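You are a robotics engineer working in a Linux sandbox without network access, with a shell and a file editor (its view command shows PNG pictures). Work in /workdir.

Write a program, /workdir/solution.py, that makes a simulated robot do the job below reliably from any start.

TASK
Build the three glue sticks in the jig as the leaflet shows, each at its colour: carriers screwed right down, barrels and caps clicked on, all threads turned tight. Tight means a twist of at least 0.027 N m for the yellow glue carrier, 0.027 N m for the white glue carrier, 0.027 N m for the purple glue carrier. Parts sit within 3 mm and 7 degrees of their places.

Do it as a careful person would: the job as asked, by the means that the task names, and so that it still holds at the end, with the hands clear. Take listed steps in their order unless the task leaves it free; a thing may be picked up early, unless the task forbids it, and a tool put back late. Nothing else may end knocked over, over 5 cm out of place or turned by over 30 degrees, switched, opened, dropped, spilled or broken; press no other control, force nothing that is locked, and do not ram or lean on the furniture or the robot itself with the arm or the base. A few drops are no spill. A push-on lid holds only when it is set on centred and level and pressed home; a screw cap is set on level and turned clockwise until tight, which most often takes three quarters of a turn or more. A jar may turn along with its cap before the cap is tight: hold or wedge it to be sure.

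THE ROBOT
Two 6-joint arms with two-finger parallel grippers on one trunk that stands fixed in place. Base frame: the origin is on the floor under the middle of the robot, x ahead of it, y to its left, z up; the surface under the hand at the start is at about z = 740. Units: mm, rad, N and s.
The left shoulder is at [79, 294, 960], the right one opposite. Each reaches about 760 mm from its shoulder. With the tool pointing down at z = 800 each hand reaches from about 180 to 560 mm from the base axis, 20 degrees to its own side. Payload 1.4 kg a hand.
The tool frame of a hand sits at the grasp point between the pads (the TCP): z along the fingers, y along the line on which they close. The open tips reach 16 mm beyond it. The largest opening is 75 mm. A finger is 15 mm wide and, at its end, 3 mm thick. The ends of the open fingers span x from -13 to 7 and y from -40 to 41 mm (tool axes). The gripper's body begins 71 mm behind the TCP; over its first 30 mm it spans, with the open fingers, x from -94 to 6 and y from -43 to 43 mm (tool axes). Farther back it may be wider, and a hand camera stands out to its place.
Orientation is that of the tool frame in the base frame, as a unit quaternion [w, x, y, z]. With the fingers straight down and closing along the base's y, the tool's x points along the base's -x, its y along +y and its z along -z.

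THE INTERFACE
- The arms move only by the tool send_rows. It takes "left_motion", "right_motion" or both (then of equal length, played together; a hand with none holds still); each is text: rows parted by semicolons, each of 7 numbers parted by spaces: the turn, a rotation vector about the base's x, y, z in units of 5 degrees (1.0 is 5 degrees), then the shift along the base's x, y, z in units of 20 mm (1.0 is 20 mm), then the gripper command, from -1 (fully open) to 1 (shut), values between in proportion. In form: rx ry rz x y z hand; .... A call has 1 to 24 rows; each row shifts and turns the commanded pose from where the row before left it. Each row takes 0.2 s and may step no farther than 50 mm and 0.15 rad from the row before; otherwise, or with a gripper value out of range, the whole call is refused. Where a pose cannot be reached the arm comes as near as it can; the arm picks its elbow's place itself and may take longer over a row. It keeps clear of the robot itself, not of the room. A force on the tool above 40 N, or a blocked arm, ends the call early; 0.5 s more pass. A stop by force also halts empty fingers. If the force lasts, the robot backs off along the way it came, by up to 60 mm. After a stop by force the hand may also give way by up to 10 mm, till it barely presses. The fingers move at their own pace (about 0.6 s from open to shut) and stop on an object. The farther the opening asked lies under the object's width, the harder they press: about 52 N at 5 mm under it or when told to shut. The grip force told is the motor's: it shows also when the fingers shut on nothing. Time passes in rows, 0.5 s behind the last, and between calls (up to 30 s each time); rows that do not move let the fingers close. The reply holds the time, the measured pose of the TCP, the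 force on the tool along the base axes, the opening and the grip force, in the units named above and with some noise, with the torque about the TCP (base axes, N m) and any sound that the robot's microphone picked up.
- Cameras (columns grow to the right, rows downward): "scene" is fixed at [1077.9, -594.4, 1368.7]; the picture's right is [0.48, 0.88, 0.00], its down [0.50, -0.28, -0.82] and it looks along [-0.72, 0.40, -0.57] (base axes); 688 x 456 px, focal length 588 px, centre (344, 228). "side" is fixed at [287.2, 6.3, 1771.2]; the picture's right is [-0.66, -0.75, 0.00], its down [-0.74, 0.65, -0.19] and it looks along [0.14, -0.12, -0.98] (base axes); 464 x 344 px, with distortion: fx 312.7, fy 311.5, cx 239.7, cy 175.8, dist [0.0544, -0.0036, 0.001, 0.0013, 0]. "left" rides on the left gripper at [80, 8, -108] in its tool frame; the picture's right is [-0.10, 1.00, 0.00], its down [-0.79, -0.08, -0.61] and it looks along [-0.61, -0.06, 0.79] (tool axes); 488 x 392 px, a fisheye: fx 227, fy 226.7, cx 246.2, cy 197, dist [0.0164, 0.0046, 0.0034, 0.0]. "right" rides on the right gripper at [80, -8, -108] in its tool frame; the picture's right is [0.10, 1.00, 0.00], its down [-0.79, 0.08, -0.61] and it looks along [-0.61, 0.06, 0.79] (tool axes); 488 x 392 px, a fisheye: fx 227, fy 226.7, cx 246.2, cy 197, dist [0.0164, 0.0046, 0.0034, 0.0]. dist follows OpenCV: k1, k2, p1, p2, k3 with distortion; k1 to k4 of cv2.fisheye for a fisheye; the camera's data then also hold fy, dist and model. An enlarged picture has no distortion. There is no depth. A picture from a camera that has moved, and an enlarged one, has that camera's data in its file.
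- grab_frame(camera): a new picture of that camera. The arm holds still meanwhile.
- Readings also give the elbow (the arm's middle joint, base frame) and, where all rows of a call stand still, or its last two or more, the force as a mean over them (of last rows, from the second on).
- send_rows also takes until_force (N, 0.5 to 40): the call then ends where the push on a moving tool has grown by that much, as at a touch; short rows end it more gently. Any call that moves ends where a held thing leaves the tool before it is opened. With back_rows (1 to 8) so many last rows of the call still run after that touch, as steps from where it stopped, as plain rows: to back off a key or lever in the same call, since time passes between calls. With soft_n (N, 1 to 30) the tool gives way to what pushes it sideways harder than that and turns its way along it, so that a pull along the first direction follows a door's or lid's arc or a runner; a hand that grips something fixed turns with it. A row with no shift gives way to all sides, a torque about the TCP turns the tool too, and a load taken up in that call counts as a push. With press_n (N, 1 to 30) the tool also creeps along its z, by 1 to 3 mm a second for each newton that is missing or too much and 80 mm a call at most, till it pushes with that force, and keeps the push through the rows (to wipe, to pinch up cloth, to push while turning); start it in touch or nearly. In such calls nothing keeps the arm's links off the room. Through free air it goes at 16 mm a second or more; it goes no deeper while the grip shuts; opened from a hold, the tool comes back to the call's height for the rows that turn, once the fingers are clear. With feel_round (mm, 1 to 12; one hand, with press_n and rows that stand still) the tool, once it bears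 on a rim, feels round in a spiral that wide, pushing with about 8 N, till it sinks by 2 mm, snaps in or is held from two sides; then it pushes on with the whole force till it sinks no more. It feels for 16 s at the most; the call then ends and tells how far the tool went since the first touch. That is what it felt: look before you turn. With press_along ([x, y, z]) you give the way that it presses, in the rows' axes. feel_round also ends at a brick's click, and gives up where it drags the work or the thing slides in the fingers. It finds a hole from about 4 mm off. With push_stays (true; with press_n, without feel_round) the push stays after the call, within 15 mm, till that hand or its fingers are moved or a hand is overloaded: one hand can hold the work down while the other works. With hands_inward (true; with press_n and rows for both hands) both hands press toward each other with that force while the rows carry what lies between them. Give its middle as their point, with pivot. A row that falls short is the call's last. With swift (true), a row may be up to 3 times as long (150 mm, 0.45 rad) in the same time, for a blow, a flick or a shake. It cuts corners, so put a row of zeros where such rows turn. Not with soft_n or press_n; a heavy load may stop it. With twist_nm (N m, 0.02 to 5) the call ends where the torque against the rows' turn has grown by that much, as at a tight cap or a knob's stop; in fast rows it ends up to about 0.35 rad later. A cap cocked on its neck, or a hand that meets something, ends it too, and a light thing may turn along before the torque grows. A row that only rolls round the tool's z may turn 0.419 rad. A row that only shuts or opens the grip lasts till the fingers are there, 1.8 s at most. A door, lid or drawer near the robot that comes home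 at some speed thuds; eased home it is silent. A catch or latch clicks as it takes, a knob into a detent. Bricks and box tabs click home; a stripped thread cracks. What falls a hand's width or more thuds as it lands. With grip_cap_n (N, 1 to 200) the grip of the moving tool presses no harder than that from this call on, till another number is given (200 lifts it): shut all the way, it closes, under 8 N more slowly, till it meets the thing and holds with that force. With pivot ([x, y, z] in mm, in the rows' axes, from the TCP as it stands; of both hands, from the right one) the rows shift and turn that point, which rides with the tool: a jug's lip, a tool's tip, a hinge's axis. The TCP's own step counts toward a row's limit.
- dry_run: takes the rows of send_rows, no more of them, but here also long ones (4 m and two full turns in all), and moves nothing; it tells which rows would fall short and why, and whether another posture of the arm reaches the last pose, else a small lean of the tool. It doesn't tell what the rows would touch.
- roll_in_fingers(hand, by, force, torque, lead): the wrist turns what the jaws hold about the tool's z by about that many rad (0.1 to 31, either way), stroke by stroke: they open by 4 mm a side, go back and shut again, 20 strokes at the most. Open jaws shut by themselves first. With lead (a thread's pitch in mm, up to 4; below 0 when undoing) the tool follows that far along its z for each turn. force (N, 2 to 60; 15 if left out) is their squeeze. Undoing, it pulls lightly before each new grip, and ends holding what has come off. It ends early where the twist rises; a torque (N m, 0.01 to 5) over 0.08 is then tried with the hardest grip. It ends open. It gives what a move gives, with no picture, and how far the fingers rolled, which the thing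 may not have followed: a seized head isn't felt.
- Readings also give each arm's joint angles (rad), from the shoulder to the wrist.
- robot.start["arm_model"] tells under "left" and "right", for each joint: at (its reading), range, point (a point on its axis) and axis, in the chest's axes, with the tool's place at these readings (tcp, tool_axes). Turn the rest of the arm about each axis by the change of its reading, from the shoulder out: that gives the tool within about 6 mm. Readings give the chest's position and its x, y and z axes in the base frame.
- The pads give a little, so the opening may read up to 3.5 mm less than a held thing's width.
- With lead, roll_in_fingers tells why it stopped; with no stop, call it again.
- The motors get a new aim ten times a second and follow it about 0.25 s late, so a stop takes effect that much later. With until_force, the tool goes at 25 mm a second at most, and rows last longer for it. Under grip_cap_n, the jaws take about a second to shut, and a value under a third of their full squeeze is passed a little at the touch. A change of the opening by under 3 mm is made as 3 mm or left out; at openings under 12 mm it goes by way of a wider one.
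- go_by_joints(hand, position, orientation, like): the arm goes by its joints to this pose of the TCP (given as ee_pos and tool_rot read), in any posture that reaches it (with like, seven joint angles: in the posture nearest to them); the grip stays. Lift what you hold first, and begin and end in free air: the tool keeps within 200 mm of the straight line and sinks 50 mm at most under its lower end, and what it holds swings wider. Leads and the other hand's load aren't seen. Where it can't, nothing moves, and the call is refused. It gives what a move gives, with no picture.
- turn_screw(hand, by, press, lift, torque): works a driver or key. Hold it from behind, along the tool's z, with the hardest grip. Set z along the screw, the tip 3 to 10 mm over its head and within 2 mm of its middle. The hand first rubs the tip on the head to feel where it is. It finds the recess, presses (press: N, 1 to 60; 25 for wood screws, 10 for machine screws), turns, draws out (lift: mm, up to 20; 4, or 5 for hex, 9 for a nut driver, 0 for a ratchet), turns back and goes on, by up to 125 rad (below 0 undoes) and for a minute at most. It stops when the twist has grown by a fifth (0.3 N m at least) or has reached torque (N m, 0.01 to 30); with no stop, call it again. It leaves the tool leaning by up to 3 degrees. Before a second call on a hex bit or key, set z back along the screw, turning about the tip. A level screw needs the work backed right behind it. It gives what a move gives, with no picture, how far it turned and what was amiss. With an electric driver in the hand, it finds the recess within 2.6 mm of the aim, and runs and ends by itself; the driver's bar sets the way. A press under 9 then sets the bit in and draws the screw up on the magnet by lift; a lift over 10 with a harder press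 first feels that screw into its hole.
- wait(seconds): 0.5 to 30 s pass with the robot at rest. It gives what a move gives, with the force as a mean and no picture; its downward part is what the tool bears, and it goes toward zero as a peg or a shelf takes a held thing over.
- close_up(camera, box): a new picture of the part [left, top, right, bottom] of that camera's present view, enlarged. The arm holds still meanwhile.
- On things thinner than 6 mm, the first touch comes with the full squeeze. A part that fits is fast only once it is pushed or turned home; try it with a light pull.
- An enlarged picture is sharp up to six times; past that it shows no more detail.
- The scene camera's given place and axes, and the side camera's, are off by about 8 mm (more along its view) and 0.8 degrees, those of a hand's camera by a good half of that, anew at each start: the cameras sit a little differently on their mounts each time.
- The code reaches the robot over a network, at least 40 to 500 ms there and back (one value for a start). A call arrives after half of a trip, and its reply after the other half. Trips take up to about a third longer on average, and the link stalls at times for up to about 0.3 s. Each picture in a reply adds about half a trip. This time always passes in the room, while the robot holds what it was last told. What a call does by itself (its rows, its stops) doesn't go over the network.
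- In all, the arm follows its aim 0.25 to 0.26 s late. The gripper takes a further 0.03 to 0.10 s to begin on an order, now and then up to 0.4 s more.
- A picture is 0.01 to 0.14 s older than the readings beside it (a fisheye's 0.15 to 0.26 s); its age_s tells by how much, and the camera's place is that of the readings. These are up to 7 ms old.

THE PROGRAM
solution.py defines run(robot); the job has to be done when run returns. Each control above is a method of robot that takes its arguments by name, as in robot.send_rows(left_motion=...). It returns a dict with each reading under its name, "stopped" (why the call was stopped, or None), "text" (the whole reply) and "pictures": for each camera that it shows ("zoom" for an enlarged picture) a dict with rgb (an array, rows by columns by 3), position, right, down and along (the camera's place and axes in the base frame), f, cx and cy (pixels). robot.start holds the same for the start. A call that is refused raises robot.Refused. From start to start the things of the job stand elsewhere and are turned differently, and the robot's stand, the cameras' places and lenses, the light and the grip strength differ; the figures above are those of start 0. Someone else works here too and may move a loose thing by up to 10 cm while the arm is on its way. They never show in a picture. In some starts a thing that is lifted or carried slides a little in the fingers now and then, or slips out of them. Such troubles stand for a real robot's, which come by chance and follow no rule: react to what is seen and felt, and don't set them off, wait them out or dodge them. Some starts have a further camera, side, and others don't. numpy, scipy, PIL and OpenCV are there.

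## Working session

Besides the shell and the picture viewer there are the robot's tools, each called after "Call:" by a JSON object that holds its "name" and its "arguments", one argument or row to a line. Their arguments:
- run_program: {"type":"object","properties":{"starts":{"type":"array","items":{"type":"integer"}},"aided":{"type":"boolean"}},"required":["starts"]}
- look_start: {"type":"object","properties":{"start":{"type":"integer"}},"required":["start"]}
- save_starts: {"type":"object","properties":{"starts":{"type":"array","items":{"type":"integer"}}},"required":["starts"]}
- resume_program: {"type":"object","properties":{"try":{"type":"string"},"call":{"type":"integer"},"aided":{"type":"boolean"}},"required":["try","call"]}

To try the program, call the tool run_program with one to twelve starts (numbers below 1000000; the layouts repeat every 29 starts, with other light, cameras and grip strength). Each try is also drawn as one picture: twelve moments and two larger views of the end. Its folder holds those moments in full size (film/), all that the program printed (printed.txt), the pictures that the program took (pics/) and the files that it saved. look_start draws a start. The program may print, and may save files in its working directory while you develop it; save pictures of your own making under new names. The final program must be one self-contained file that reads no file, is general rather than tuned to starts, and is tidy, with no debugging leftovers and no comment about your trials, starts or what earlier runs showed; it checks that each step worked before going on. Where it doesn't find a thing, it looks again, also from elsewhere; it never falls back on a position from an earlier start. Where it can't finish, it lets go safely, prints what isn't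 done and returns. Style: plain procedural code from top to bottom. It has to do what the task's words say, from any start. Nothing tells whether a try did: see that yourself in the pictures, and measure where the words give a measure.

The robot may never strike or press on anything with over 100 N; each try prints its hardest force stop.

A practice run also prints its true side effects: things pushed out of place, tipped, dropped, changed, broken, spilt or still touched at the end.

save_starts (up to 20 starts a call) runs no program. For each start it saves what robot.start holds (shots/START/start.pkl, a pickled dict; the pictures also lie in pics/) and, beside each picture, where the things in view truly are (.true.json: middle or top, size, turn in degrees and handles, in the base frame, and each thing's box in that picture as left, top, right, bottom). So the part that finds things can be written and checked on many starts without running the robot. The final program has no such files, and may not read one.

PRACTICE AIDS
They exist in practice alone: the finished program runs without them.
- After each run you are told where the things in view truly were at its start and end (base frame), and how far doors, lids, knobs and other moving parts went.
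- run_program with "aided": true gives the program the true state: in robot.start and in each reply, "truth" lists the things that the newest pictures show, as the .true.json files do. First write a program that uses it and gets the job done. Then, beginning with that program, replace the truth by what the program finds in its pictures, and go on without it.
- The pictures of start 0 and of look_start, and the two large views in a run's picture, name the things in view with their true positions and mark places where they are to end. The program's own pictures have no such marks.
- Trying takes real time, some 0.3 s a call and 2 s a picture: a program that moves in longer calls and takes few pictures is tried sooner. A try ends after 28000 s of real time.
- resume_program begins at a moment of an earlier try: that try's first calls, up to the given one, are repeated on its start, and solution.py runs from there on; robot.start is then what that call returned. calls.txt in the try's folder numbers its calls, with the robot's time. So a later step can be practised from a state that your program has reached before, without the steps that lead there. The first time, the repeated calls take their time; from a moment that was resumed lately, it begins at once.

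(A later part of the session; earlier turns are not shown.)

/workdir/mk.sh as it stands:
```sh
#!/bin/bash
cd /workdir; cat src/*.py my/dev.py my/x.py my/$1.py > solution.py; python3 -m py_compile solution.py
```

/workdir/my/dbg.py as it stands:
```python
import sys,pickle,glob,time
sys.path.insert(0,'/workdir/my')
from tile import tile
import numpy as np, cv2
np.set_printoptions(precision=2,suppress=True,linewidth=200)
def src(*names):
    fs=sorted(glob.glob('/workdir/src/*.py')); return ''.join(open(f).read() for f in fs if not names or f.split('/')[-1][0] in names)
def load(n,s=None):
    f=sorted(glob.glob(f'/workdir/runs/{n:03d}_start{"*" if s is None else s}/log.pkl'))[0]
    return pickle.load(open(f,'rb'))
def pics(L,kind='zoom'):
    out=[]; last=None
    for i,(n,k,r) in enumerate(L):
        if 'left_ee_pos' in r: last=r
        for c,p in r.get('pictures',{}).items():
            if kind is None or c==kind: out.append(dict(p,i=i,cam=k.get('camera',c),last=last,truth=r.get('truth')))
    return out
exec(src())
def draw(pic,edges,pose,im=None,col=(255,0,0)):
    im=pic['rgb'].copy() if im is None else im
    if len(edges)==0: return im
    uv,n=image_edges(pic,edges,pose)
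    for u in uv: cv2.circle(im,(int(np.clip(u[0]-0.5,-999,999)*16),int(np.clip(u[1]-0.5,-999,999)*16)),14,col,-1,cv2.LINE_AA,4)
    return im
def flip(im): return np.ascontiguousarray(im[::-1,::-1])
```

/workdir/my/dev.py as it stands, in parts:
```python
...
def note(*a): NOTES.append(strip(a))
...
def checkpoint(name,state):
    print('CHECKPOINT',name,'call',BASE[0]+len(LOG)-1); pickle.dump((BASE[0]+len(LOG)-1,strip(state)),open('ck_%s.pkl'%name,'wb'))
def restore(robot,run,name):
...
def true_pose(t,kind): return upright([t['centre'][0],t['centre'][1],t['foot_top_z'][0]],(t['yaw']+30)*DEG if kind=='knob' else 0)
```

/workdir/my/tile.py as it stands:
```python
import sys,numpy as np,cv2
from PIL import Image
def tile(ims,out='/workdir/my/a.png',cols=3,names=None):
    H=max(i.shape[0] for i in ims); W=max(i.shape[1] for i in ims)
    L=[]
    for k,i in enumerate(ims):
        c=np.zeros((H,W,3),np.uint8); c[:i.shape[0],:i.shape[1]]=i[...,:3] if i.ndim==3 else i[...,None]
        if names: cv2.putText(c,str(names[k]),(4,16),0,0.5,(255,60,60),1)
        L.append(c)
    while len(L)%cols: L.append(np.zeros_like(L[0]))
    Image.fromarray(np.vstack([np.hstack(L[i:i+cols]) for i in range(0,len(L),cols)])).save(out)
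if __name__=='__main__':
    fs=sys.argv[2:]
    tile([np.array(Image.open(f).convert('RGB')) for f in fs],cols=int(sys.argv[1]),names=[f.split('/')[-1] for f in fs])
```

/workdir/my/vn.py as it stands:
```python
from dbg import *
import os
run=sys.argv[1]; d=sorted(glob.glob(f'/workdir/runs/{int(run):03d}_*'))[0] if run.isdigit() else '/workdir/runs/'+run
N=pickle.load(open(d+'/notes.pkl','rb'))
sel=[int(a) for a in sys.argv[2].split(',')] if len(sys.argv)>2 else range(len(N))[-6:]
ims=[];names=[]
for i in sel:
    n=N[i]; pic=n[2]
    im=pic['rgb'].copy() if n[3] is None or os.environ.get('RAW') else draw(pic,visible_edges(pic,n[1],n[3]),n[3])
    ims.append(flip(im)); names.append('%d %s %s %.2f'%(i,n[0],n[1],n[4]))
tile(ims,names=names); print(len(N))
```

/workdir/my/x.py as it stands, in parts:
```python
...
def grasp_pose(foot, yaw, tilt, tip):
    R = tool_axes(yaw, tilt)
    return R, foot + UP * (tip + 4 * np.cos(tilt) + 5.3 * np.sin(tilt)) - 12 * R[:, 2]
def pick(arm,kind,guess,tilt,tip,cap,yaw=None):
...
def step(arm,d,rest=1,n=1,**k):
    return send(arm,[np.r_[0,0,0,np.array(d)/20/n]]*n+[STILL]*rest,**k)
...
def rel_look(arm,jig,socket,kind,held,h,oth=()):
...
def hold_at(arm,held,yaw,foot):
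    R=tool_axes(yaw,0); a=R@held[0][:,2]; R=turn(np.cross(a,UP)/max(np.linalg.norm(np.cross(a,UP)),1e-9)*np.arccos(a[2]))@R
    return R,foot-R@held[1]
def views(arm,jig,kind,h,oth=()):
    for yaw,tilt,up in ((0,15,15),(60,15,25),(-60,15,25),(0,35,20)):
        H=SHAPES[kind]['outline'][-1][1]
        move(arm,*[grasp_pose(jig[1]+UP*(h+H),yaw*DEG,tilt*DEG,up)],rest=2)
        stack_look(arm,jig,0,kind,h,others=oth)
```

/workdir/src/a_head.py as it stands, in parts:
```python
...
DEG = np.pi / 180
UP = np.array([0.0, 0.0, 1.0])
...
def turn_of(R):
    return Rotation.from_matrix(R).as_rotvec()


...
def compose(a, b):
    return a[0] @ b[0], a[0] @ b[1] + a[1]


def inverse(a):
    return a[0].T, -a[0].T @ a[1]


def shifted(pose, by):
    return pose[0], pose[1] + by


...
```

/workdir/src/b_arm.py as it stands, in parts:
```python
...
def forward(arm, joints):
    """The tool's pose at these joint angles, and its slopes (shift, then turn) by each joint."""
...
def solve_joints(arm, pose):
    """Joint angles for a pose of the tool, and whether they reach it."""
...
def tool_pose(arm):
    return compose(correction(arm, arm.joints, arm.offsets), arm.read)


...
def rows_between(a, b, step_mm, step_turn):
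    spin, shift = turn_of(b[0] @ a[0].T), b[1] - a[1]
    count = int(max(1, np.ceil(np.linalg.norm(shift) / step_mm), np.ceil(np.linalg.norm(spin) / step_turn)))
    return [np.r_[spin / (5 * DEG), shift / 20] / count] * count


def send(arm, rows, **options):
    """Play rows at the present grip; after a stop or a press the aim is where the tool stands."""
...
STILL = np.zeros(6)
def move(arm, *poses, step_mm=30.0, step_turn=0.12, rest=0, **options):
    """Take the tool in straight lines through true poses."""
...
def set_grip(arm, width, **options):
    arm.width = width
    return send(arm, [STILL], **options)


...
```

Call:
{"name": "resume_program", "arguments": {
  "try": "018_start3",
  "call": 222,
  "aided": true
}}

```text
start 3: the program ran to its end; ended at 362 s after 50 calls; force stops 0; side effects: wj white barrel is still touched; picture: runs/019_start3/film.png
truly, at the start (base frame, mm): yellow twist knob middle [465.0, 26.0, 774.0], turned -74.0 degrees; yellow glue core middle [562.0, -24.0, 778.0], turned -74.0 degrees; white twist knob middle [485.0, -46.0, 774.0], turned -74.0 degrees; white glue core middle [521.0, 121.0, 778.0], turned -74.0 degrees; purple twist knob middle [444.0, 98.0, 774.0], turned -74.0 degrees; purple glue core middle [541.0, 49.0, 778.0], turned -74.0 degrees; yellow glue carrier middle [409.0, -68.0, 750.0], turned -74.0 degrees; yellow stick barrel middle [521.0, -604.0, 786.0], turned -107.0 degrees; yellow sample cap middle [389.0, -643.0, 758.0], turned -107.0 degrees; white glue carrier middle [388.0, 4.0, 750.0], turned -74.0 degrees; white stick barrel middle [542.0, -533.0, 786.0], turned -107.0 degrees; white sample cap middle [432.0, -499.0, 758.0], turned -107.0 degrees; purple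 glue carrier middle [367.0, 76.0, 750.0], turned -74.0 degrees; purple stick barrel middle [499.0, -676.0, 786.0], turned -107.0 degrees; purple sample cap middle [411.0, -571.0, 758.0], turned -107.0 degrees; kitting tray middle [465.0, 26.0, 745.0], turned -74.0 degrees
truly, at the end (base frame, mm): yellow twist knob middle [466.0, 26.0, 774.0], turned -73.0 degrees; yellow glue core middle [564.0, -24.0, 778.0], turned -73.0 degrees; white twist knob middle [532.0, -300.0, 780.0], turned -87.0 degrees; white glue core middle [564.0, -299.0, 796.0], turned -96.0 degrees; purple twist knob middle [445.0, 97.0, 774.0], turned -73.0 degrees; purple glue core middle [543.0, 48.0, 778.0], turned -73.0 degrees; yellow stick barrel middle [521.0, -604.0, 786.0], turned -107.0 degrees; yellow sample cap middle [389.0, -643.0, 758.0], turned -107.0 degrees; white stick barrel middle [556.0, -300.0, 792.0], turned -84.0 degrees; white sample cap middle [432.0, -499.0, 758.0], turned -107.0 degrees; purple glue carrier middle [368.0, 75.0, 750.0], turned -73.0 degrees; purple stick barrel middle [499.0, -676.0, 786.0], turned -107.0 degrees; purple sample cap middle [411.0, -571.0, 758.0], turned -107.0 degrees; leaflet middle [802.0, -369.0, 873.0], turned -103.0 degrees; kitting tray middle [463.0, -587.0, 745.0], turned -107.0 degrees; kitting tray middle [466.0, 25.0, 745.0], turned -73.0 degrees
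```

```bash
cd /workdir; d=$(ls -d runs/* | tail -1); echo $d; cat $d/out.txt; cd my; python3 vn.py $(basename $d)
```

```text
runs/019_start3
  [1 311s] send_rows r {} [545.4, -533.0, 858.3] F [-1.1, 0.2, 1.3] T [0.03, -0.02, 0.02] op 54.7 0.1  
see barrel [ 535.51 -536.81  745.24] rot [-0.47  0.29 -0.  ] 0.8859649122807017
  [3 313s] send_rows r {} [539.4, -535.8, 817.1] F [0.4, 0.6, 1.1] T [-0.01, 0.02, -0.02] op 54.7 0.1  
see barrel [ 533.55 -538.76  745.88] rot [-0.53  0.27 -0.  ] 0.8421052631578947
  [5 315s] send_rows r {} [537.9, -538.2, 807.3] F [-1.9, 1.2, 0.4] T [0.02, 0.03, 0.0] op 54.7 0.0  
  [6 316s] send_rows r {'grip_cap_n': 30} [538.0, -538.2, 807.0] F [-4.3, 2.6, -0.1] T [0.0, -0.01, -0.02] op 30.1 26.5  
  [7 317s] send_rows r {} [538.0, -538.2, 807.0] F [-3.7, 2.3, 0.7] T [-0.01, 0.02, 0.01] op 30.1 26.5  
  [8 320s] send_rows r {} [537.5, -537.4, 896.3] F [-0.4, 1.0, -1.4] T [-0.01, -0.03, -0.01] op 30.1 26.4  
lifted [ 533.86 -537.09  835.28] rot [-0.49  0.34  0.41] 0.8697916666666666 held [17.71 -0.45 56.82] 30.1 26.4
  [10 324s] send_rows r {} [516.6, -299.8, 920.3] F [1.8, 0.3, 1.4] T [0.03, 0.03, 0.03] op 30.1 26.8  
   REL barrel [ -1.12   3.44 106.16] lean [ 0.65 -0.08] m 0.95 0.97 base [ 514.04 -304.18  752.31] held [17.73 -0.41 57.3 ]
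  [12 325s] send_rows r {} [517.9, -302.9, 918.8] F [0.0, 0.1, -0.3] T [-0.01, 0.01, -0.04] op 30.1 26.1  
   REL barrel [  0.32  -0.02 104.29] lean [ 0.78 -0.05] m 0.91 0.97 base [ 514.05 -303.57  752.34] held [17.66 -0.36 57.42]
CHECKPOINT barrel_over call 235
  [14 327s] send_rows r {} [517.4, -303.8, 912.7] F [-0.1, 0.9, 0.4] T [-0.01, 0.01, 0.01] op 30.1 26.1  
  [15 328s] send_rows r {} [518.2, -303.1, 908.1] F [-0.5, 0.0, 0.8] T [0.02, 0.03, -0.01] op 30.1 25.6  
  [16 329s] send_rows r {} [518.0, -302.6, 900.3] F [0.1, 0.4, 0.7] T [0.03, 0.03, 0.01] op 30.1 25.9  
   REL barrel [-0.13 -0.1  86.46] lean [ 0.79 -0.2 ] m 0.84 0.97 base [ 513.7  -303.52  752.56] held [18.33 -0.43 56.65]
  [18 330s] send_rows r {} [517.9, -302.8, 895.2] F [0.4, 0.3, 1.5] T [-0.01, 0.0, 0.01] op 30.1 26.3  
  [19 331s] send_rows r {} [517.5, -302.6, 888.2] F [-3.3, -0.2, -0.3] T [0.0, 0.04, 0.01] op 30.1 26.6  
  [20 332s] send_rows r {} [518.3, -303.1, 883.3] F [-0.7, 0.4, 1.5] T [0.03, 0.03, -0.04] op 30.1 26.2  
   REL barrel [ 0.6  -0.25 69.72] lean [ 0.15 -0.21] m 0.79 0.98 base [ 513.49 -303.65  752.59] held [17.95 -0.43 56.56]
  [22 334s] send_rows r {} [517.9, -302.7, 878.3] F [0.7, 0.1, 0.7] T [0.07, 0.04, 0.0] op 30.1 26.1  
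  [23 334s] send_rows r {} [518.6, -302.7, 871.6] F [0.1, 0.6, 0.7] T [0.01, 0.05, 0.01] op 30.1 26.2  
  [24 335s] send_rows r {} [517.8, -302.7, 865.9] F [-0.7, 0.0, 1.1] T [0.02, 0.03, -0.01] op 30.1 25.8  
   REL barrel [ 0.5  -0.33 52.26] lean [ 0.01 -0.26] m 0.89 0.98 base [ 513.61 -303.22  752.53] held [17.82 -0.42 56.47]
  [26 337s] send_rows r {} [517.9, -301.9, 859.5] F [0.2, 0.1, 1.2] T [0.04, 0.01, 0.01] op 30.1 26.7  
  [27 338s] send_rows r {} [517.9, -302.0, 854.4] F [-1.1, 0.1, 0.4] T [0.05, 0.05, 0.02] op 30.1 26.4  
  [28 339s] send_rows r {} [518.0, -301.4, 848.5] F [1.3, 0.3, 1.4] T [0.03, 0.03, 0.05] op 30.1 26.1  
   REL barrel [ 1.1  -0.34 35.05] lean [ 0.21 -0.29] m 0.84 0.95 base [ 512.87 -301.88  752.26] held [17.76 -0.39 56.75]
  [30 340s] send_rows r {} [517.9, -302.0, 845.2] F [-0.1, -0.2, 1.2] T [0.0, 0.01, 0.01] op 30.1 26.5  
  [31 341s] send_rows r {} [517.9, -302.1, 841.8] F [-0.5, -0.3, 0.8] T [0.05, 0.05, 0.02] op 30.1 26.1  
  [32 342s] send_rows r {} [517.8, -302.7, 837.8] F [0.8, 0.1, 0.9] T [0.01, 0.01, 0.0] op 30.1 27.1  
   REL barrel [ 0.74 -0.28 23.83] lean [ 0.63 -0.39] m 0.78 0.95 base [ 512.79 -302.86  752.48] held [17.84 -0.36 57.04]
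  [34 344s] send_rows r {} [518.3, -302.0, 834.8] F [-0.4, 0.2, 1.4] T [0.02, 0.0, 0.03] op 30.1 26.5  
  [35 345s] send_rows r {} [518.1, -302.6, 833.2] F [-2.0, -0.6, 3.7] T [-0.01, 0.05, -0.01] op 30.1 26.0  
  [36 346s] send_rows r {} [518.0, -302.8, 831.9] F [-1.4, -0.3, 7.1] T [-0.01, 0.14, 0.01] op 30.1 26.2  
   REL barrel [ 4.77  0.6  17.58] lean [-0.25 -0.52] m 0.78 0.95 base [ 513.01 -303.56  751.65] held [14.8   0.34 59.39]
   REL barrel [ 4.78  0.67 17.7 ] lean [-0.47 -0.56] m 0.76 0.94 base [ 513.04 -303.54  751.66] held [14.72  0.44 59.28]
CHECKPOINT barrel_touch call 260
  [39 349s] send_rows r {'press_n': 8, 'press_along': [0, 0, -1]} [518.1, -302.8, 831.0] F [-2.4, 0.6, 8.7] T [0.02, 0.14, -0.04] op 30.1 26.5  
   REL barrel [ 4.72  0.84 17.21] lean [-0.3  -0.73] m 0.77 0.94 base [ 512.94 -303.6   751.38] held [14.91  0.46 59.1 ]
  [41 351s] send_rows r {'press_n': 12, 'press_along': [0, 0, -1]} [519.1, -302.6, 829.2] F [-5.5, -0.4, 11.2] T [0.04, 0.16, -0.03] op 30.1 26.0  
   REL barrel [ 4.8   0.86 16.54] lean [ 0.57 -0.64] m 0.73 0.94 base [ 512.3  -303.49  750.8 ] held [16.48  0.44 58.  ]
  [43 354s] send_rows r {'press_n': 16, 'press_along': [0, 0, -1]} [519.5, -302.7, 828.1] F [-4.1, 0.8, 15.2] T [-0.06, 0.18, -0.05] op 30.1 26.2  
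   REL barrel [ 4.99  0.86 16.15] lean [ 1.25 -0.63] m 0.76 0.94 base [ 512.44 -303.35  750.13] held [17.08  0.47 57.75]
  [45 357s] send_rows r {'press_n': 20, 'press_along': [0, 0, -1]} [520.3, -302.5, 826.7] F [-7.7, -0.5, 21.1] T [-0.01, 0.2, 0.0] op 30.1 26.3  
   REL barrel [ 5.66 -0.36 15.5 ] lean [ 2.33 -0.3 ] m 0.77 0.93 base [ 512.   -303.05  749.2 ] held [17.68 -0.72 57.78]
  [47 359s] send_rows r {'press_n': 25, 'press_along': [0, 0, -1]} [535.4, -303.1, 825.1] F [-1.3, 0.5, 19.4] T [-0.01, 0.27, 0.0] op 30.1 25.8  
   REL barrel [23.33 -1.22 13.47] lean [ 2.26 -0.89] m 0.48 0.94 base [ 512.59 -303.28  748.73] held [19.03 -0.99 57.72]
  [49 362s] send_rows r {'press_n': 30, 'press_along': [0, 0, -1]} [559.5, -302.5, 795.8] F [4.6, 0.7, 9.3] T [-0.01, 0.23, -0.03] op 30.1 26.1  
   REL barrel [ 58.2   -2.89 -12.06] lean [-7.49 -2.44] m 0.48 0.92 base [ 508.82 -303.25  749.49] held [15.65 -3.59 55.29]
CHECKPOINT barrel_on call 272
18
```

View /workdir/my/a.png

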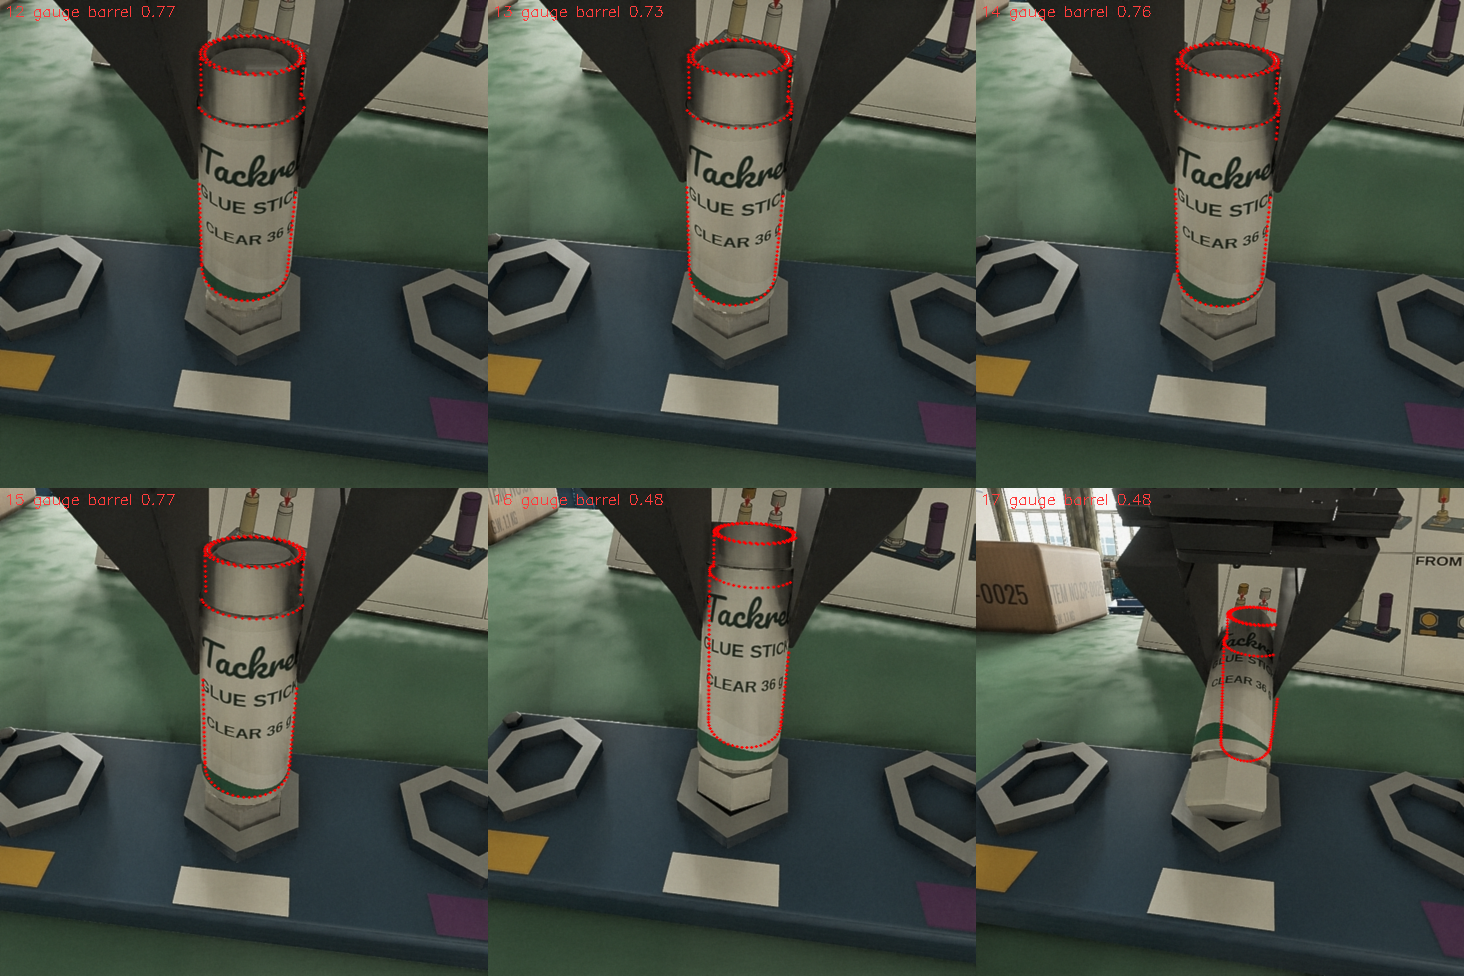

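```bash
cd /workdir; cat > my/e13.py <<'EOF'
def body(robot):
    arm,jig,T=restore(robot,'018_start3','core_on')
    robot.say=True
    P=jig[1]+[0,-80,0]
    g=grasp_pose(P,0,20*DEG,2)
    move(arm,shifted(g,UP*130),shifted(g,UP*30)); set_grip(arm,0,grip_cap_n=200)
    move(arm,g,rest=2,step_mm=8)
    def rec(r): note('w',arm.aim,arm.read,arm.joints,arm.force,np.array(r['right_torque']))
    for i in range(7): rec(step(arm,[-0.8,0,-2.5],rest=2))
    for d in ([-3,0,0],[-3,0,0],[3,0,0],[3,0,0],[0,4,0],[0,4,0],[0,-8,0],[0,-4,0],[0,-4,0],[0,8,0]): rec(step(arm,d,rest=2))
    for ax in range(3):
        for a in (0.6,-1.2,0.6): rec(send(arm,[np.r_[np.eye(3)[ax]*a,0,0,0]]+[STILL]*2))
    for i in range(3): rec(send(arm,[STILL]*10))
    for i in range(7): rec(step(arm,[0.8,0,2.5],rest=2))
EOF
./mk.sh e13
```

```text
(no output)
```

Call:
{"name": "resume_program", "arguments": {
  "try": "018_start3",
  "call": 222,
  "aided": true
}}

```text
start 3: the program ran to its end; ended at 360 s after 39 calls; force stops 0; side effects: none; picture: runs/020_start3/film.png
truly, at the start (base frame, mm): yellow twist knob middle [465.0, 26.0, 774.0], turned -74.0 degrees; yellow glue core middle [562.0, -24.0, 778.0], turned -74.0 degrees; white twist knob middle [485.0, -46.0, 774.0], turned -74.0 degrees; white glue core middle [521.0, 121.0, 778.0], turned -74.0 degrees; purple twist knob middle [444.0, 98.0, 774.0], turned -74.0 degrees; purple glue core middle [541.0, 49.0, 778.0], turned -74.0 degrees; yellow glue carrier middle [409.0, -68.0, 750.0], turned -74.0 degrees; yellow stick barrel middle [521.0, -604.0, 786.0], turned -107.0 degrees; yellow sample cap middle [389.0, -643.0, 758.0], turned -107.0 degrees; white glue carrier middle [388.0, 4.0, 750.0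], turned -74.0 degrees; white stick barrel middle [542.0, -533.0, 786.0], turned -107.0 degrees; white sample cap middle [432.0, -499.0, 758.0], turned -107.0 degrees; purple glue carrier middle [367.0, 76.0, 750.0], turned -74.0 degrees; purple stick barrel middle [499.0, -676.0, 786.0], turned -107.0 degrees; purple sample cap middle [411.0, -571.0, 758.0], turned -107.0 degrees; kitting tray middle [465.0, 26.0, 745.0], turned -74.0 degrees
truly, at the end (base frame, mm): yellow twist knob middle [466.0, 26.0, 774.0], turned -73.0 degrees; yellow glue core middle [564.0, -24.0, 778.0], turned -73.0 degrees; white twist knob middle [520.0, -300.0, 783.0], turned -89.0 degrees; white glue core middle [520.0, -300.0, 818.0], turned -114.0 degrees; purple twist knob middle [445.0, 97.0, 774.0], turned -73.0 degrees; purple glue core middle [543.0, 48.0, 778.0], turned -73.0 degrees; yellow glue carrier middle [411.0, -69.0, 750.0], turned -73.0 degrees; yellow stick barrel middle [521.0, -604.0, 786.0], turned -107.0 degrees; yellow sample cap middle [389.0, -643.0, 758.0], turned -107.0 degrees; white glue carrier middle [520.0, -300.0, 778.0], turned 65.0 degrees; white stick barrel middle [542.0, -533.0, 786.0], turned -107.0 degrees; white sample cap middle [432.0, -499.0, 758.0], turned -107.0 degrees; purple glue carrier middle [368.0, 75.0, 750.0], turned -73.0 degrees; purple stick barrel middle [499.0, -676.0, 786.0], turned -107.0 degrees; purple sample cap middle [411.0, -571.0, 758.0], turned -107.0 degrees; kitting tray middle [463.0, -587.0, 745.0], turned -107.0 degrees
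```

```bash
cd /workdir; d=$(ls -d runs/* | tail -1); echo $d; cat $d/out.txt | cut -c1-150; cd my; cat > k1.py <<'EOF'
from dbg import *
N=pickle.load(open('/workdir/runs/020_start3/notes.pkl','rb'))
arm=pickle.load(open('/workdir/runs/018_start3/ck_core_on.pkl','rb'))[1][0]
D=[];Tq=[]
for _,aim,read,q,F,T in N:
    P,J=forward(arm,q)
    dq=np.linalg.solve(J,np.r_[aim[1]-read[1],turn_of(aim[0]@read[0].T)])
    tau=-J.T@np.r_[F,T*1000]/1000
    D.append(dq);Tq.append(tau)
D=np.array(D);Tq=np.array(Tq)
for j in range(6):
    A=np.c_[D[:,j],np.ones(len(D))]; k=np.linalg.lstsq(A,Tq[:,j],rcond=None)[0]; print(j,k,np.std(A@k-Tq[:,j]),np.std(Tq[:,j]))
print(np.c_[np.degrees(D),Tq][::2])
EOF
python3 k1.py
```

```text
runs/020_start3
  [1 310s] send_rows r {} [519.2, -381.7, 805.2] F [0.2, 0.3, 2.9] T [-0.02, 0.03, 0.01] op 49.7 0.1  
  [2 311s] send_rows r {'grip_cap_n': 200} [519.3, -381.9, 805.3] F [1.0, -1.3, 1.5] T [0.02, 0.05, -0.01] op 0.0 43.6  
  [3 313s] send_rows r {} [518.8, -381.4, 774.4] F [-0.1, 0.0, 1.6] T [0.0, 0.05, 0.01] op 0.0 43.4  
  [4 314s] send_rows r {} [517.5, -380.8, 771.9] F [-0.3, -0.2, 2.0] T [0.03, 0.03, 0.02] op 0.0 44.1  
  [5 315s] send_rows r {} [517.1, -381.8, 771.1] F [3.1, -0.4, 6.7] T [-0.01, 0.06, -0.02] op 0.0 43.9  
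  [6 317s] send_rows r {} [517.0, -382.5, 770.6] F [3.3, -0.1, 9.6] T [-0.01, 0.1, 0.02] op 0.0 43.7  
  [7 318s] send_rows r {} [516.6, -382.9, 770.1] F [0.1, 0.5, 13.9] T [-0.03, 0.15, 0.0] op 0.0 43.8  
  [8 319s] send_rows r {} [516.4, -382.6, 769.4] F [-0.1, 0.1, 18.1] T [-0.02, 0.2, 0.0] op 0.0 44.1  
  [9 320s] send_rows r {} [516.0, -383.0, 768.7] F [-2.0, 0.7, 20.3] T [0.01, 0.17, -0.04] op 0.0 43.4  
  [10 321s] send_rows r {} [515.8, -382.2, 768.2] F [-4.1, 1.0, 23.3] T [-0.03, 0.21, -0.01] op 0.0 44.1  
  [11 322s] send_rows r {} [515.4, -382.5, 768.2] F [-2.4, 0.5, 22.9] T [-0.01, 0.22, -0.01] op 0.0 43.6  
  [12 324s] send_rows r {} [515.2, -383.1, 768.8] F [-2.3, 0.2, 21.7] T [-0.03, 0.17, -0.02] op 0.0 43.4  
  [13 325s] send_rows r {} [515.4, -381.9, 768.4] F [-6.8, 1.0, 23.2] T [0.0, 0.13, 0.03] op 0.0 43.6  
  [14 326s] send_rows r {} [515.8, -381.9, 768.3] F [-7.3, 0.1, 22.4] T [0.04, 0.12, 0.0] op 0.0 43.8  
  [15 327s] send_rows r {} [516.1, -379.8, 768.2] F [-3.3, -0.6, 23.3] T [0.05, 0.2, 0.03] op 0.0 43.7  
  [16 328s] send_rows r {} [516.2, -378.6, 768.4] F [-6.6, -0.6, 22.3] T [0.02, 0.14, 0.05] op 0.0 44.2  
  [17 330s] send_rows r {} [515.7, -382.3, 767.9] F [-6.5, 1.4, 22.8] T [-0.05, 0.15, -0.01] op 0.0 43.8  
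  [18 331s] send_rows r {} [515.6, -383.5, 768.3] F [-6.9, 1.2, 23.6] T [-0.02, 0.18, -0.01] op 0.0 44.1  
  [19 332s] send_rows r {} [515.6, -384.5, 768.5] F [-2.9, 2.4, 23.3] T [-0.03, 0.21, -0.06] op 0.0 44.1  
  [20 333s] send_rows r {} [516.2, -380.6, 768.5] F [-6.1, 0.2, 21.1] T [0.02, 0.11, 0.03] op 0.0 43.7  
  [21 334s] send_rows r {} [516.1, -381.6, 768.5] F [-5.6, 1.0, 20.5] T [-0.07, 0.11, 0.05] op 0.0 44.2  
  [22 335s] send_rows r {} [515.7, -381.1, 768.3] F [-3.3, -0.1, 23.4] T [0.07, 0.19, 0.07] op 0.0 44.4  
  [23 337s] send_rows r {} [515.9, -382.1, 768.4] F [-6.8, 0.7, 23.4] T [-0.02, 0.14, 0.04] op 0.0 44.5  
  [24 338s] send_rows r {} [516.7, -381.4, 768.0] F [-6.8, 0.7, 21.1] T [-0.01, 0.14, 0.04] op 0.0 44.2  
  [25 339s] send_rows r {} [515.0, -382.1, 768.3] F [-5.0, 0.8, 26.6] T [-0.06, 0.24, 0.0] op 0.0 43.4  
  [26 340s] send_rows r {} [516.2, -381.3, 768.2] F [-6.5, 0.2, 24.0] T [0.04, 0.11, 0.03] op 0.0 44.2  
  [27 341s] send_rows r {} [516.0, -382.1, 768.3] F [-5.7, 0.4, 23.5] T [-0.02, 0.24, -0.07] op 0.0 44.3  
  [28 342s] send_rows r {} [516.1, -381.1, 768.2] F [-4.1, -0.1, 24.4] T [0.02, 0.14, 0.1] op 0.0 43.5  
  [29 344s] send_rows r {} [515.9, -382.1, 767.8] F [-4.0, 0.8, 25.4] T [0.0, 0.2, -0.04] op 0.0 44.0  
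  [30 346s] send_rows r {} [515.9, -382.0, 767.8] F [-4.2, 0.3, 25.1] T [-0.05, 0.21, -0.02] op 0.0 44.0  
  [31 349s] send_rows r {} [515.9, -382.0, 767.8] F [-4.3, 1.3, 25.2] T [-0.03, 0.21, -0.06] op 0.0 43.6  
  [32 351s] send_rows r {} [515.9, -382.0, 767.8] F [-3.8, 1.2, 24.0] T [0.0, 0.23, -0.1] op 0.0 44.0  
  [33 352s] send_rows r {} [516.5, -382.0, 768.8] F [-6.2, 1.6, 19.3] T [0.05, 0.12, -0.04] op 0.0 43.7  
  [34 354s] send_rows r {} [516.5, -381.7, 769.5] F [-5.7, 0.7, 15.3] T [0.02, 0.06, -0.04] op 0.0 44.0  
  [35 355s] send_rows r {} [516.9, -381.1, 770.0] F [-3.0, -0.6, 10.6] T [0.06, 0.14, -0.02] op 0.0 43.7  
  [36 356s] send_rows r {} [517.3, -380.7, 770.8] F [-5.0, 0.5, 5.5] T [0.01, 0.04, -0.02] op 0.0 44.0  
  [37 357s] send_rows r {} [517.3, -381.2, 771.3] F [-4.5, 0.2, 3.0] T [0.02, 0.02, -0.06] op 0.0 44.0  
  [38 358s] send_rows r {} [517.9, -381.1, 772.9] F [-1.5, 0.8, 0.8] T [0.04, -0.02, 0.0] op 0.0 43.4  
  [39 360s] send_rows r {} [519.4, -380.7, 775.3] F [-2.4, 1.2, 0.7] T [0.03, -0.02, -0.01] op 0.0 43.8  
0 [53.35  0.18] 0.2796528613169329 0.2949467513911105
1 [365.55  -0.88] 1.165470646795084 3.1767391565511307
2 [162.89   2.47] 1.536896383776524 1.6852089674420134
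3 [ 5.8  -0.04] 0.5336625042393134 0.5357369728118601
4 [8.32 0.01] 0.10253736728832447 0.11205100614698575
5 [9.64 0.02] 0.03853997183486706 0.061673663290768614
[[-0.23  0.43 -0.47  0.26 -0.01 -0.17  0.1   0.81  0.39  0.   -0.    0.02]
 [-0.09  0.56  0.31 -0.74 -0.13 -0.24 -0.25  4.79  3.63  1.16  0.1   0.04]
 [-0.03  1.06  0.32 -0.93  0.08 -0.23 -0.04  7.82  4.47  0.69  0.04  0.01]
 [-0.08  1.52  0.46 -1.3   0.12 -0.19 -0.11  9.31  4.23 -0.02  0.08 -0.05]
 [-0.13  1.46  0.41  0.14  0.03 -0.27  0.12  9.01  4.65  0.52  0.   -0.01]
 [-0.06  1.67  0.16 -0.95  0.28 -0.21  0.55  8.43  2.96 -0.68 -0.08 -0.04]
 [-0.01  1.58  0.33 -0.91 -0.96  0.56  0.75  8.5   3.21 -0.5  -0.26  0.08]
 [-0.36  1.79 -0.08 -0.8   0.13 -0.71  0.04  8.95  3.29 -0.62  0.06 -0.07]
 [-0.24  1.67  0.21 -0.99  0.21 -0.37  0.37  8.09  3.07 -0.46 -0.03 -0.  ]
 [-0.04  1.69  0.17 -1.05  0.58 -0.22  0.24  9.53  4.64  0.27 -0.12  0.09]
 [-0.07  1.58  0.16 -0.68  0.44 -0.35  0.19  7.93  2.67 -0.92 -0.03 -0.01]
 [-0.08  1.43  0.64 -1.46  0.45 -0.25  0.41  9.29  3.65 -0.43 -0.   -0.02]
 [-0.07  1.45  0.6  -1.46  0.61  0.05  0.28  9.91  4.67  0.16  0.01  0.08]
 [-0.01  1.5   0.37 -1.11  0.3  -0.62  0.23 10.13  4.73  0.1  -0.03 -0.03]
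 [-0.01  1.5   0.36 -1.1   0.3  -0.62 -0.14  9.65  4.49  0.06  0.14 -0.16]
 [ 0.    1.11  0.25 -0.84  0.39 -0.5   0.19  5.65  1.75 -0.65  0.02 -0.09]
 [-0.14  0.6   0.27 -0.71  0.29 -0.49  0.2   1.45 -0.51 -0.97 -0.04 -0.06]
 [-0.07  0.33  0.01 -0.3   0.32 -0.31 -0.24  0.06 -0.39 -0.34  0.13 -0.05]]
```

```bash
cd /workdir; cat > my/e14.py <<'EOF'
def body(robot):
    arm,jig,T=restore(robot,'018_start3','core_on')
    P=jig[1]+[0,-80,0]
    g=grasp_pose(P,0,20*DEG,2)
    move(arm,shifted(g,UP*130),shifted(g,UP*30)); set_grip(arm,0,grip_cap_n=200)
    move(arm,shifted(g,-UP*2),rest=2,step_mm=8)
    q0=arm.joints.copy(); P0=arm.read; F0=forward(arm,q0)[0]
    def go(dq):
        goal=compose(compose(forward(arm,q0+np.array(dq)*DEG)[0],inverse(F0)),P0)
        r=send(arm,rows_between(arm.aim,goal,4,0.03)+[STILL]*3)
        J=forward(arm,arm.joints)[1]; tau=-J.T@np.r_[arm.force,np.array(r['right_torque'])*1000]/1000
        print(np.array(dq,float),'moved',np.degrees(arm.joints-q0),'tau',tau,'F',arm.force,'d',arm.read[1]-P0[1],r['stopped'] or '')
    for a in (0.5,1,1.5,2): go([0,a,a/2,0,0,0])
    for a in (2,4,6,8,4,0,-2,-4,-6,-8,-4,0): go([0,2,1,a,0,0])
    for a in (2,3,1,0,-1,1): go([0,2,a,0,0,0])
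    for a in (2,4,6,0,-3,-6,0): go([0,2,1,0,a,0])
    for a in (1,2,0,-1,-2,0): go([a,2,1,0,0,0])
    go([0,0,0,0,0,0])
EOF
./mk.sh e14
```

```text
(no output)
```

Call:
{"name": "resume_program", "arguments": {
  "try": "018_start3",
  "call": 222,
  "aided": true
}}

```text
start 3: the program ran to its end; ended at 378 s after 39 calls; force stops 0; side effects: none; picture: runs/021_start3/film.png
truly, at the start (base frame, mm): yellow twist knob middle [465.0, 26.0, 774.0], turned -74.0 degrees; yellow glue core middle [562.0, -24.0, 778.0], turned -74.0 degrees; white twist knob middle [485.0, -46.0, 774.0], turned -74.0 degrees; white glue core middle [521.0, 121.0, 778.0], turned -74.0 degrees; purple twist knob middle [444.0, 98.0, 774.0], turned -74.0 degrees; purple glue core middle [541.0, 49.0, 778.0], turned -74.0 degrees; yellow glue carrier middle [409.0, -68.0, 750.0], turned -74.0 degrees; yellow stick barrel middle [521.0, -604.0, 786.0], turned -107.0 degrees; yellow sample cap middle [389.0, -643.0, 758.0], turned -107.0 degrees; white glue carrier middle [388.0, 4.0, 750.0], turned -74.0 degrees; white stick barrel middle [542.0, -533.0, 786.0], turned -107.0 degrees; white sample cap middle [432.0, -499.0, 758.0], turned -107.0 degrees; purple glue carrier middle [367.0, 76.0, 750.0], turned -74.0 degrees; purple stick barrel middle [499.0, -676.0, 786.0], turned -107.0 degrees; purple sample cap middle [411.0, -571.0, 758.0], turned -107.0 degrees; kitting tray middle [465.0, 26.0, 745.0], turned -74.0 degrees
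truly, at the end (base frame, mm): yellow twist knob middle [466.0, 26.0, 774.0], turned -73.0 degrees; yellow glue core middle [564.0, -24.0, 778.0], turned -73.0 degrees; white twist knob middle [520.0, -300.0, 783.0], turned -89.0 degrees; white glue core middle [520.0, -300.0, 818.0], turned -114.0 degrees; purple twist knob middle [445.0, 97.0, 774.0], turned -73.0 degrees; purple glue core middle [543.0, 48.0, 778.0], turned -73.0 degrees; yellow glue carrier middle [411.0, -69.0, 750.0], turned -73.0 degrees; yellow stick barrel middle [521.0, -604.0, 786.0], turned -107.0 degrees; yellow sample cap middle [389.0, -643.0, 758.0], turned -107.0 degrees; white glue carrier middle [520.0, -300.0, 778.0], turned 65.0 degrees; white stick barrel middle [542.0, -533.0, 786.0], turned -107.0 degrees; white sample cap middle [432.0, -499.0, 758.0], turned -107.0 degrees; purple glue carrier middle [368.0, 75.0, 750.0], turned -73.0 degrees; purple stick barrel middle [499.0, -676.0, 786.0], turned -107.0 degrees; purple sample cap middle [411.0, -571.0, 758.0], turned -107.0 degrees; kitting tray middle [463.0, -587.0, 745.0], turned -107.0 degrees
```

```bash
cd /workdir; d=$(ls -d runs/* | tail -1); echo $d; cat $d/out.txt | cut -c1-190
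```

```text
runs/021_start3
[0.   0.5  0.25 0.   0.   0.  ] moved [ 0.11  0.    0.4  -0.46 -0.06  0.  ] tau [ 0.34  3.3   2.26  0.59 -0.12  0.07] F [ 1.2 -1.   7. ] d [-0.5  0.9 -1.1] 
[0.  1.  0.5 0.  0.  0. ] moved [ 0.    0.17  0.23 -0.29  0.    0.  ] tau [ 0.29  4.9   2.23 -0.01 -0.11  0.01] F [-2.3 -0.2 12.1] d [-1.   0.1 -2.2] 
[0.   1.5  0.75 0.   0.   0.  ] moved [0.  0.4 0.  0.  0.  0. ] tau [-0.21  7.16  2.93 -0.29  0.12 -0.05] F [-4.3  1.2 18.2] d [-1.4  0.1 -3.3] 
[0. 2. 1. 0. 0. 0.] moved [ 0.11  0.46  0.11 -0.17  0.11  0.  ] tau [ 0.12  9.8   4.55  0.04  0.03 -0.01] F [-4.   0.4 24.1] d [-1.7  0.6 -4. ] 
[0. 2. 1. 2. 0. 0.] moved [ 0.    0.4   0.4  -0.29  0.    0.  ] tau [ 0.22  9.94  5.57  0.8  -0.04  0.02] F [-0.5 -0.4 23. ] d [-2.5  0.3 -4.2] 
[0. 2. 1. 4. 0. 0.] moved [0.  0.4 0.4 0.  0.  0. ] tau [ 0.13  9.25  4.98  0.62  0.01 -0.01] F [-1.3  0.  21.6] d [-4.5  0.1 -4.5] 
[0. 2. 1. 6. 0. 0.] moved [ 0.    0.46  0.34  0.52 -0.06  0.  ] tau [ 0.26  8.9   5.17  0.93 -0.06  0.06] F [ 0.  -0.6 20.1] d [-5.7  1.  -5.4] 
[0. 2. 1. 8. 0. 0.] moved [0.   0.46 0.4  0.69 0.   0.  ] tau [ 0.59  8.76  5.59  1.32 -0.24  0.05] F [ 1.8 -1.5 19. ] d [-6.9  1.3 -5.9] 
[0. 2. 1. 4. 0. 0.] moved [0.   0.57 0.   0.63 0.   0.  ] tau [-0.06  9.6   5.31  0.74  0.04 -0.01] F [-0.7  0.3 22.2] d [-4.2  0.7 -4.7] 
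[0. 2. 1. 0. 0. 0.] moved [ 0.11  0.57  0.   -0.11  0.11  0.  ] tau [ 0.22 10.01  4.58 -0.02 -0.03 -0.01] F [-4.4  0.3 24.7] d [-1.7  0.6 -4.4] 
[ 0.  2.  1. -2.  0.  0.] moved [ 0.11  0.46  0.11 -0.29  0.    0.  ] tau [ 0.58 11.33  5.43  0.14 -0.16  0.04] F [-4.1 -0.6 27.7] d [-1.4  0.2 -4.4] 
[ 0.  2.  1. -4.  0.  0.] moved [ 0.11  0.4   0.4  -0.69  0.11  0.  ] tau [ 0.5   9.43  3.38 -0.8  -0.13 -0.  ] F [-7.6  0.2 24.9] d [-1.   0.2 -3.8] 
[ 0.  2.  1. -6.  0.  0.] moved [ 0.17  0.29  0.52 -0.97  0.23  0.  ] tau [ 0.36 10.34  3.94 -0.74 -0.08  0.01] F [-7.3  0.4 27.1] d [-0.6  0.3 -3.8] 
[ 0.  2.  1. -8.  0.  0.] moved [ 0.11  0.17  0.8  -1.38  0.11  0.  ] tau [-0.31  9.9   2.51 -1.69  0.17 -0.09] F [-11.5   2.6  27.9] d [-0.3 -0.2 -4. ] 
[ 0.  2.  1. -4.  0.  0.] moved [ 0.11  0.46  0.11 -0.4   0.    0.06] tau [ 0.12 10.86  4.55 -0.43  0.02 -0.  ] F [-6.1  0.7 27.7] d [-0.9  0.3 -4.3] 
[0. 2. 1. 0. 0. 0.] moved [ 0.11  0.17  0.74 -0.8   0.11  0.06] tau [ 0.25  9.63  5.13  0.55 -0.    0.01] F [-1.5 -0.3 22.8] d [-1.8  0.5 -3.8] 
[0. 2. 2. 0. 0. 0.] moved [ 0.11  0.    1.55 -1.49  0.    0.06] tau [ 0.75 11.04  5.91  0.7  -0.18  0.04] F [-1.9 -1.3 26.1] d [-4.   1.1 -5.5] 
[0. 2. 3. 0. 0. 0.] moved [ 0.11 -0.34  2.75 -2.58  0.    0.06] tau [ 0.18 11.95  6.72  1.08  0.02 -0.01] F [-0.7 -0.2 27.8] d [-5.7  1.2 -7.7] 
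[0. 2. 1. 0. 0. 0.] moved [ 0.    0.17  0.63 -0.69  0.    0.06] tau [-0.13  8.77  4.1   0.06  0.06 -0.02] F [-3.4  0.9 21.6] d [-2.   0.1 -3.9] 
[0. 2. 0. 0. 0. 0.] moved [ 0.    0.57 -0.29  0.29 -0.06  0.06] tau [-0.16  7.36  2.94 -0.4   0.11 -0.08] F [-4.6  1.2 18.9] d [-1.3 -0.1 -3.3] 
[ 0.  2. -1.  0.  0.  0.] moved [ 0.11  1.2  -1.55  1.72  0.    0.06] tau [ 0.24  6.04  1.5  -1.11 -0.07 -0.01] F [-7.3  0.7 16.9] d [-0.7  0.3 -3. ] 
[0. 2. 1. 0. 0. 0.] moved [ 0.11  0.4   0.52 -0.57  0.    0.06] tau [ 0.76 10.16  4.76  0.07 -0.17  0.05] F [-4.2 -1.  25. ] d [-1.8  0.7 -4.3] 
[0. 2. 1. 0. 2. 0.] moved [-0.11  0.4   0.4  -0.46  0.52  0.06] tau [ 0.4   9.68  4.59  0.11 -0.03  0.03] F [-3.7 -0.3 23.7] d [-2.3 -1.8 -4. ] 
[0. 2. 1. 0. 4. 0.] moved [ 0.29  0.4   0.23 -0.29  1.89  0.46] tau [-1.11  9.88  4.45 -0.1   0.49 -0.14] F [-4.   3.1 24.6] d [-2.5 -2.7 -4.2] 
[0. 2. 1. 0. 6. 0.] moved [ 0.29  0.29  0.52 -0.69  2.29  0.69] tau [-1.39 10.1   4.67  0.03  0.59 -0.13] F [-3.7  3.6 24.9] d [-2.7 -3.5 -4.2] 
[0. 2. 1. 0. 0. 0.] moved [ 0.11  0.4   0.34 -0.4   0.52  0.46] tau [ 0.36 10.    4.64  0.05 -0.11 -0.05] F [-4.2  0.1 24.6] d [-1.9  0.1 -4.2] 
[ 0.  2.  1.  0. -3.  0.] moved [ 0.    0.46  0.11 -0.11 -0.57  0.17] tau [ 1.38  9.6   4.5   0.05 -0.48  0.02] F [-4.2 -2.1 23.6] d [-1.6  1.9 -4.1] 
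[ 0.  2.  1.  0. -6.  0.] moved [-0.17  0.46  0.23 -0.17 -1.78 -0.52] tau [ 2.78 10.19  5.36  0.51 -0.91  0.18] F [-2.8 -5.5 24.2] d [-1.5  2.8 -3.8] 
[0. 2. 1. 0. 0. 0.] moved [ 0.    0.29  0.74 -0.8  -0.4  -0.34] tau [ 0.41 10.61  5.54  0.51 -0.06  0.09] F [-2.1 -0.7 25.3] d [-2.1  0.6 -4.3] 
[1. 2. 1. 0. 0. 0.] moved [ 0.8   0.06  0.92 -0.97  1.2  -0.23] tau [ 1.32 10.07  5.12  0.39 -0.46  0.11] F [-2.9 -2.4 24.2] d [-1.7  2.3 -4.2] 
[2. 2. 1. 0. 0. 0.] moved [ 1.72  0.17  0.8  -0.86  3.44 -0.52] tau [ 1.84  9.37  4.3  -0.02 -0.85  0.14] F [-4.5 -3.1 23.3] d [-1.3  3.9 -4.1] 
[0. 2. 1. 0. 0. 0.] moved [ 0.11  0.17  0.8  -0.97  0.34 -0.4 ] tau [ 0.04  9.55  5.02  0.5  -0.04  0.07] F [-1.7  0.1 22.7] d [-2.3 -0.4 -4.2] 
[-1.  2.  1.  0.  0.  0.] moved [-0.57  0.29  0.52 -0.69 -0.57  0.29] tau [-0.25  8.78  3.68 -0.3   0.19 -0.06] F [-4.9  1.4 22.3] d [-2.6 -3.  -4. ] 
[-2.  2.  1.  0.  0.  0.] moved [-1.72  0.4   0.4  -0.57 -2.69  0.8 ] tau [-0.99 10.17  5.69  0.83  0.61 -0.11] F [-0.1  2.1 23.5] d [-2.9 -4.9 -4.1] 
[0. 2. 1. 0. 0. 0.] moved [ 0.11  0.17  0.74 -0.86  0.11  0.57] tau [ 0.31  8.88  3.9  -0.11  0.01 -0.06] F [-4.6  0.2 22.2] d [-1.9  0.9 -3.9] 
[0. 0. 0. 0. 0. 0.] moved [0.29 0.   0.   0.   0.23 0.29] tau [ 0.18  0.3   0.87  0.6  -0.02  0.01] F [ 2.5 -0.8 -0.4] d [0.2 1.9 0.2] 
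```

```bash
cd /workdir; cat >> my/x.py <<'EOF'
STIFF=np.array([150,360,450,11,11,10.])*1000
def press(arm,point,forces,look=None):
    anchor=arm.read; start=tool_pose(arm); lever=point-start[1]
    for f in forces:
        here=(anchor[0],np.r_[anchor[1][:2],arm.read[1][2]])
        q=solve_joints(arm,here)[0]; P,J=forward(arm,q)
        F=np.array([0,0,-f]); tau=J.T@np.r_[F,np.cross(lever,F)]
        goal=compose(compose(forward(arm,q+tau/STIFF)[0],inverse(P)),here)
        r=send(arm,rows_between(arm.aim,goal,4,0.03)+[STILL]*2)
        print('   f',f,'moved',arm.read[1]-anchor[1],np.degrees(turn_of(arm.read[0]@anchor[0].T)),'aim',goal[1]-anchor[1],np.degrees(turn_of(goal[0]@anchor[0].T)))
        if look: look()
        if 'click' in r['text'] or r['stopped']: break
    here=(anchor[0],np.r_[anchor[1][:2],arm.read[1][2]+2])
    send(arm,rows_between(arm.aim,here,4,0.03)+[STILL]*2)
EOF
cat > my/e15.py <<'EOF'
def body(robot):
    arm,jig,T=restore(robot,'018_start3','core_on')
    robot.say=True
    held,y=pick(arm,'barrel',true_pose(T['white stick barrel'],'barrel'),30*DEG,14,200)
    oth=[('carrier',20),('core',32)]
    here=compose(tool_pose(arm),held)[1]
    move(arm,hold_at(arm,held,0,np.r_[here[:2]-[30,0],875]),hold_at(arm,held,0,jig[1]+UP*120),hold_at(arm,held,0,jig[1]+UP*106),rest=2)
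    base,c,held=rel_look(arm,jig,0,'barrel',held,106,oth)
    step(arm,base[1]+UP*104-c[1],rest=2)
    base,c,held=rel_look(arm,jig,0,'barrel',held,104,oth)
    step(arm,[0,0,-80],n=12,rest=2)
    base,c,held=rel_look(arm,jig,0,'barrel',held,24,oth)
    step(arm,[0,0,-4],n=2,rest=2)
    base,c,held=rel_look(arm,jig,0,'barrel',held,20,oth)
    checkpoint('barrel_touch',(arm,jig,T,held))
    def look():
        nonlocal held
        b,c,held=rel_look(arm,jig,0,'barrel',held,18,oth)
    press(arm,c[1],range(4,50,4),look); look()
    set_grip(arm,55); step(arm,[0,0,90],n=4)
    views(arm,jig,'barrel',13.5,oth)
    checkpoint('barrel_on',(arm,jig,T))
EOF
./mk.sh e15
```

```text
(no output)
```

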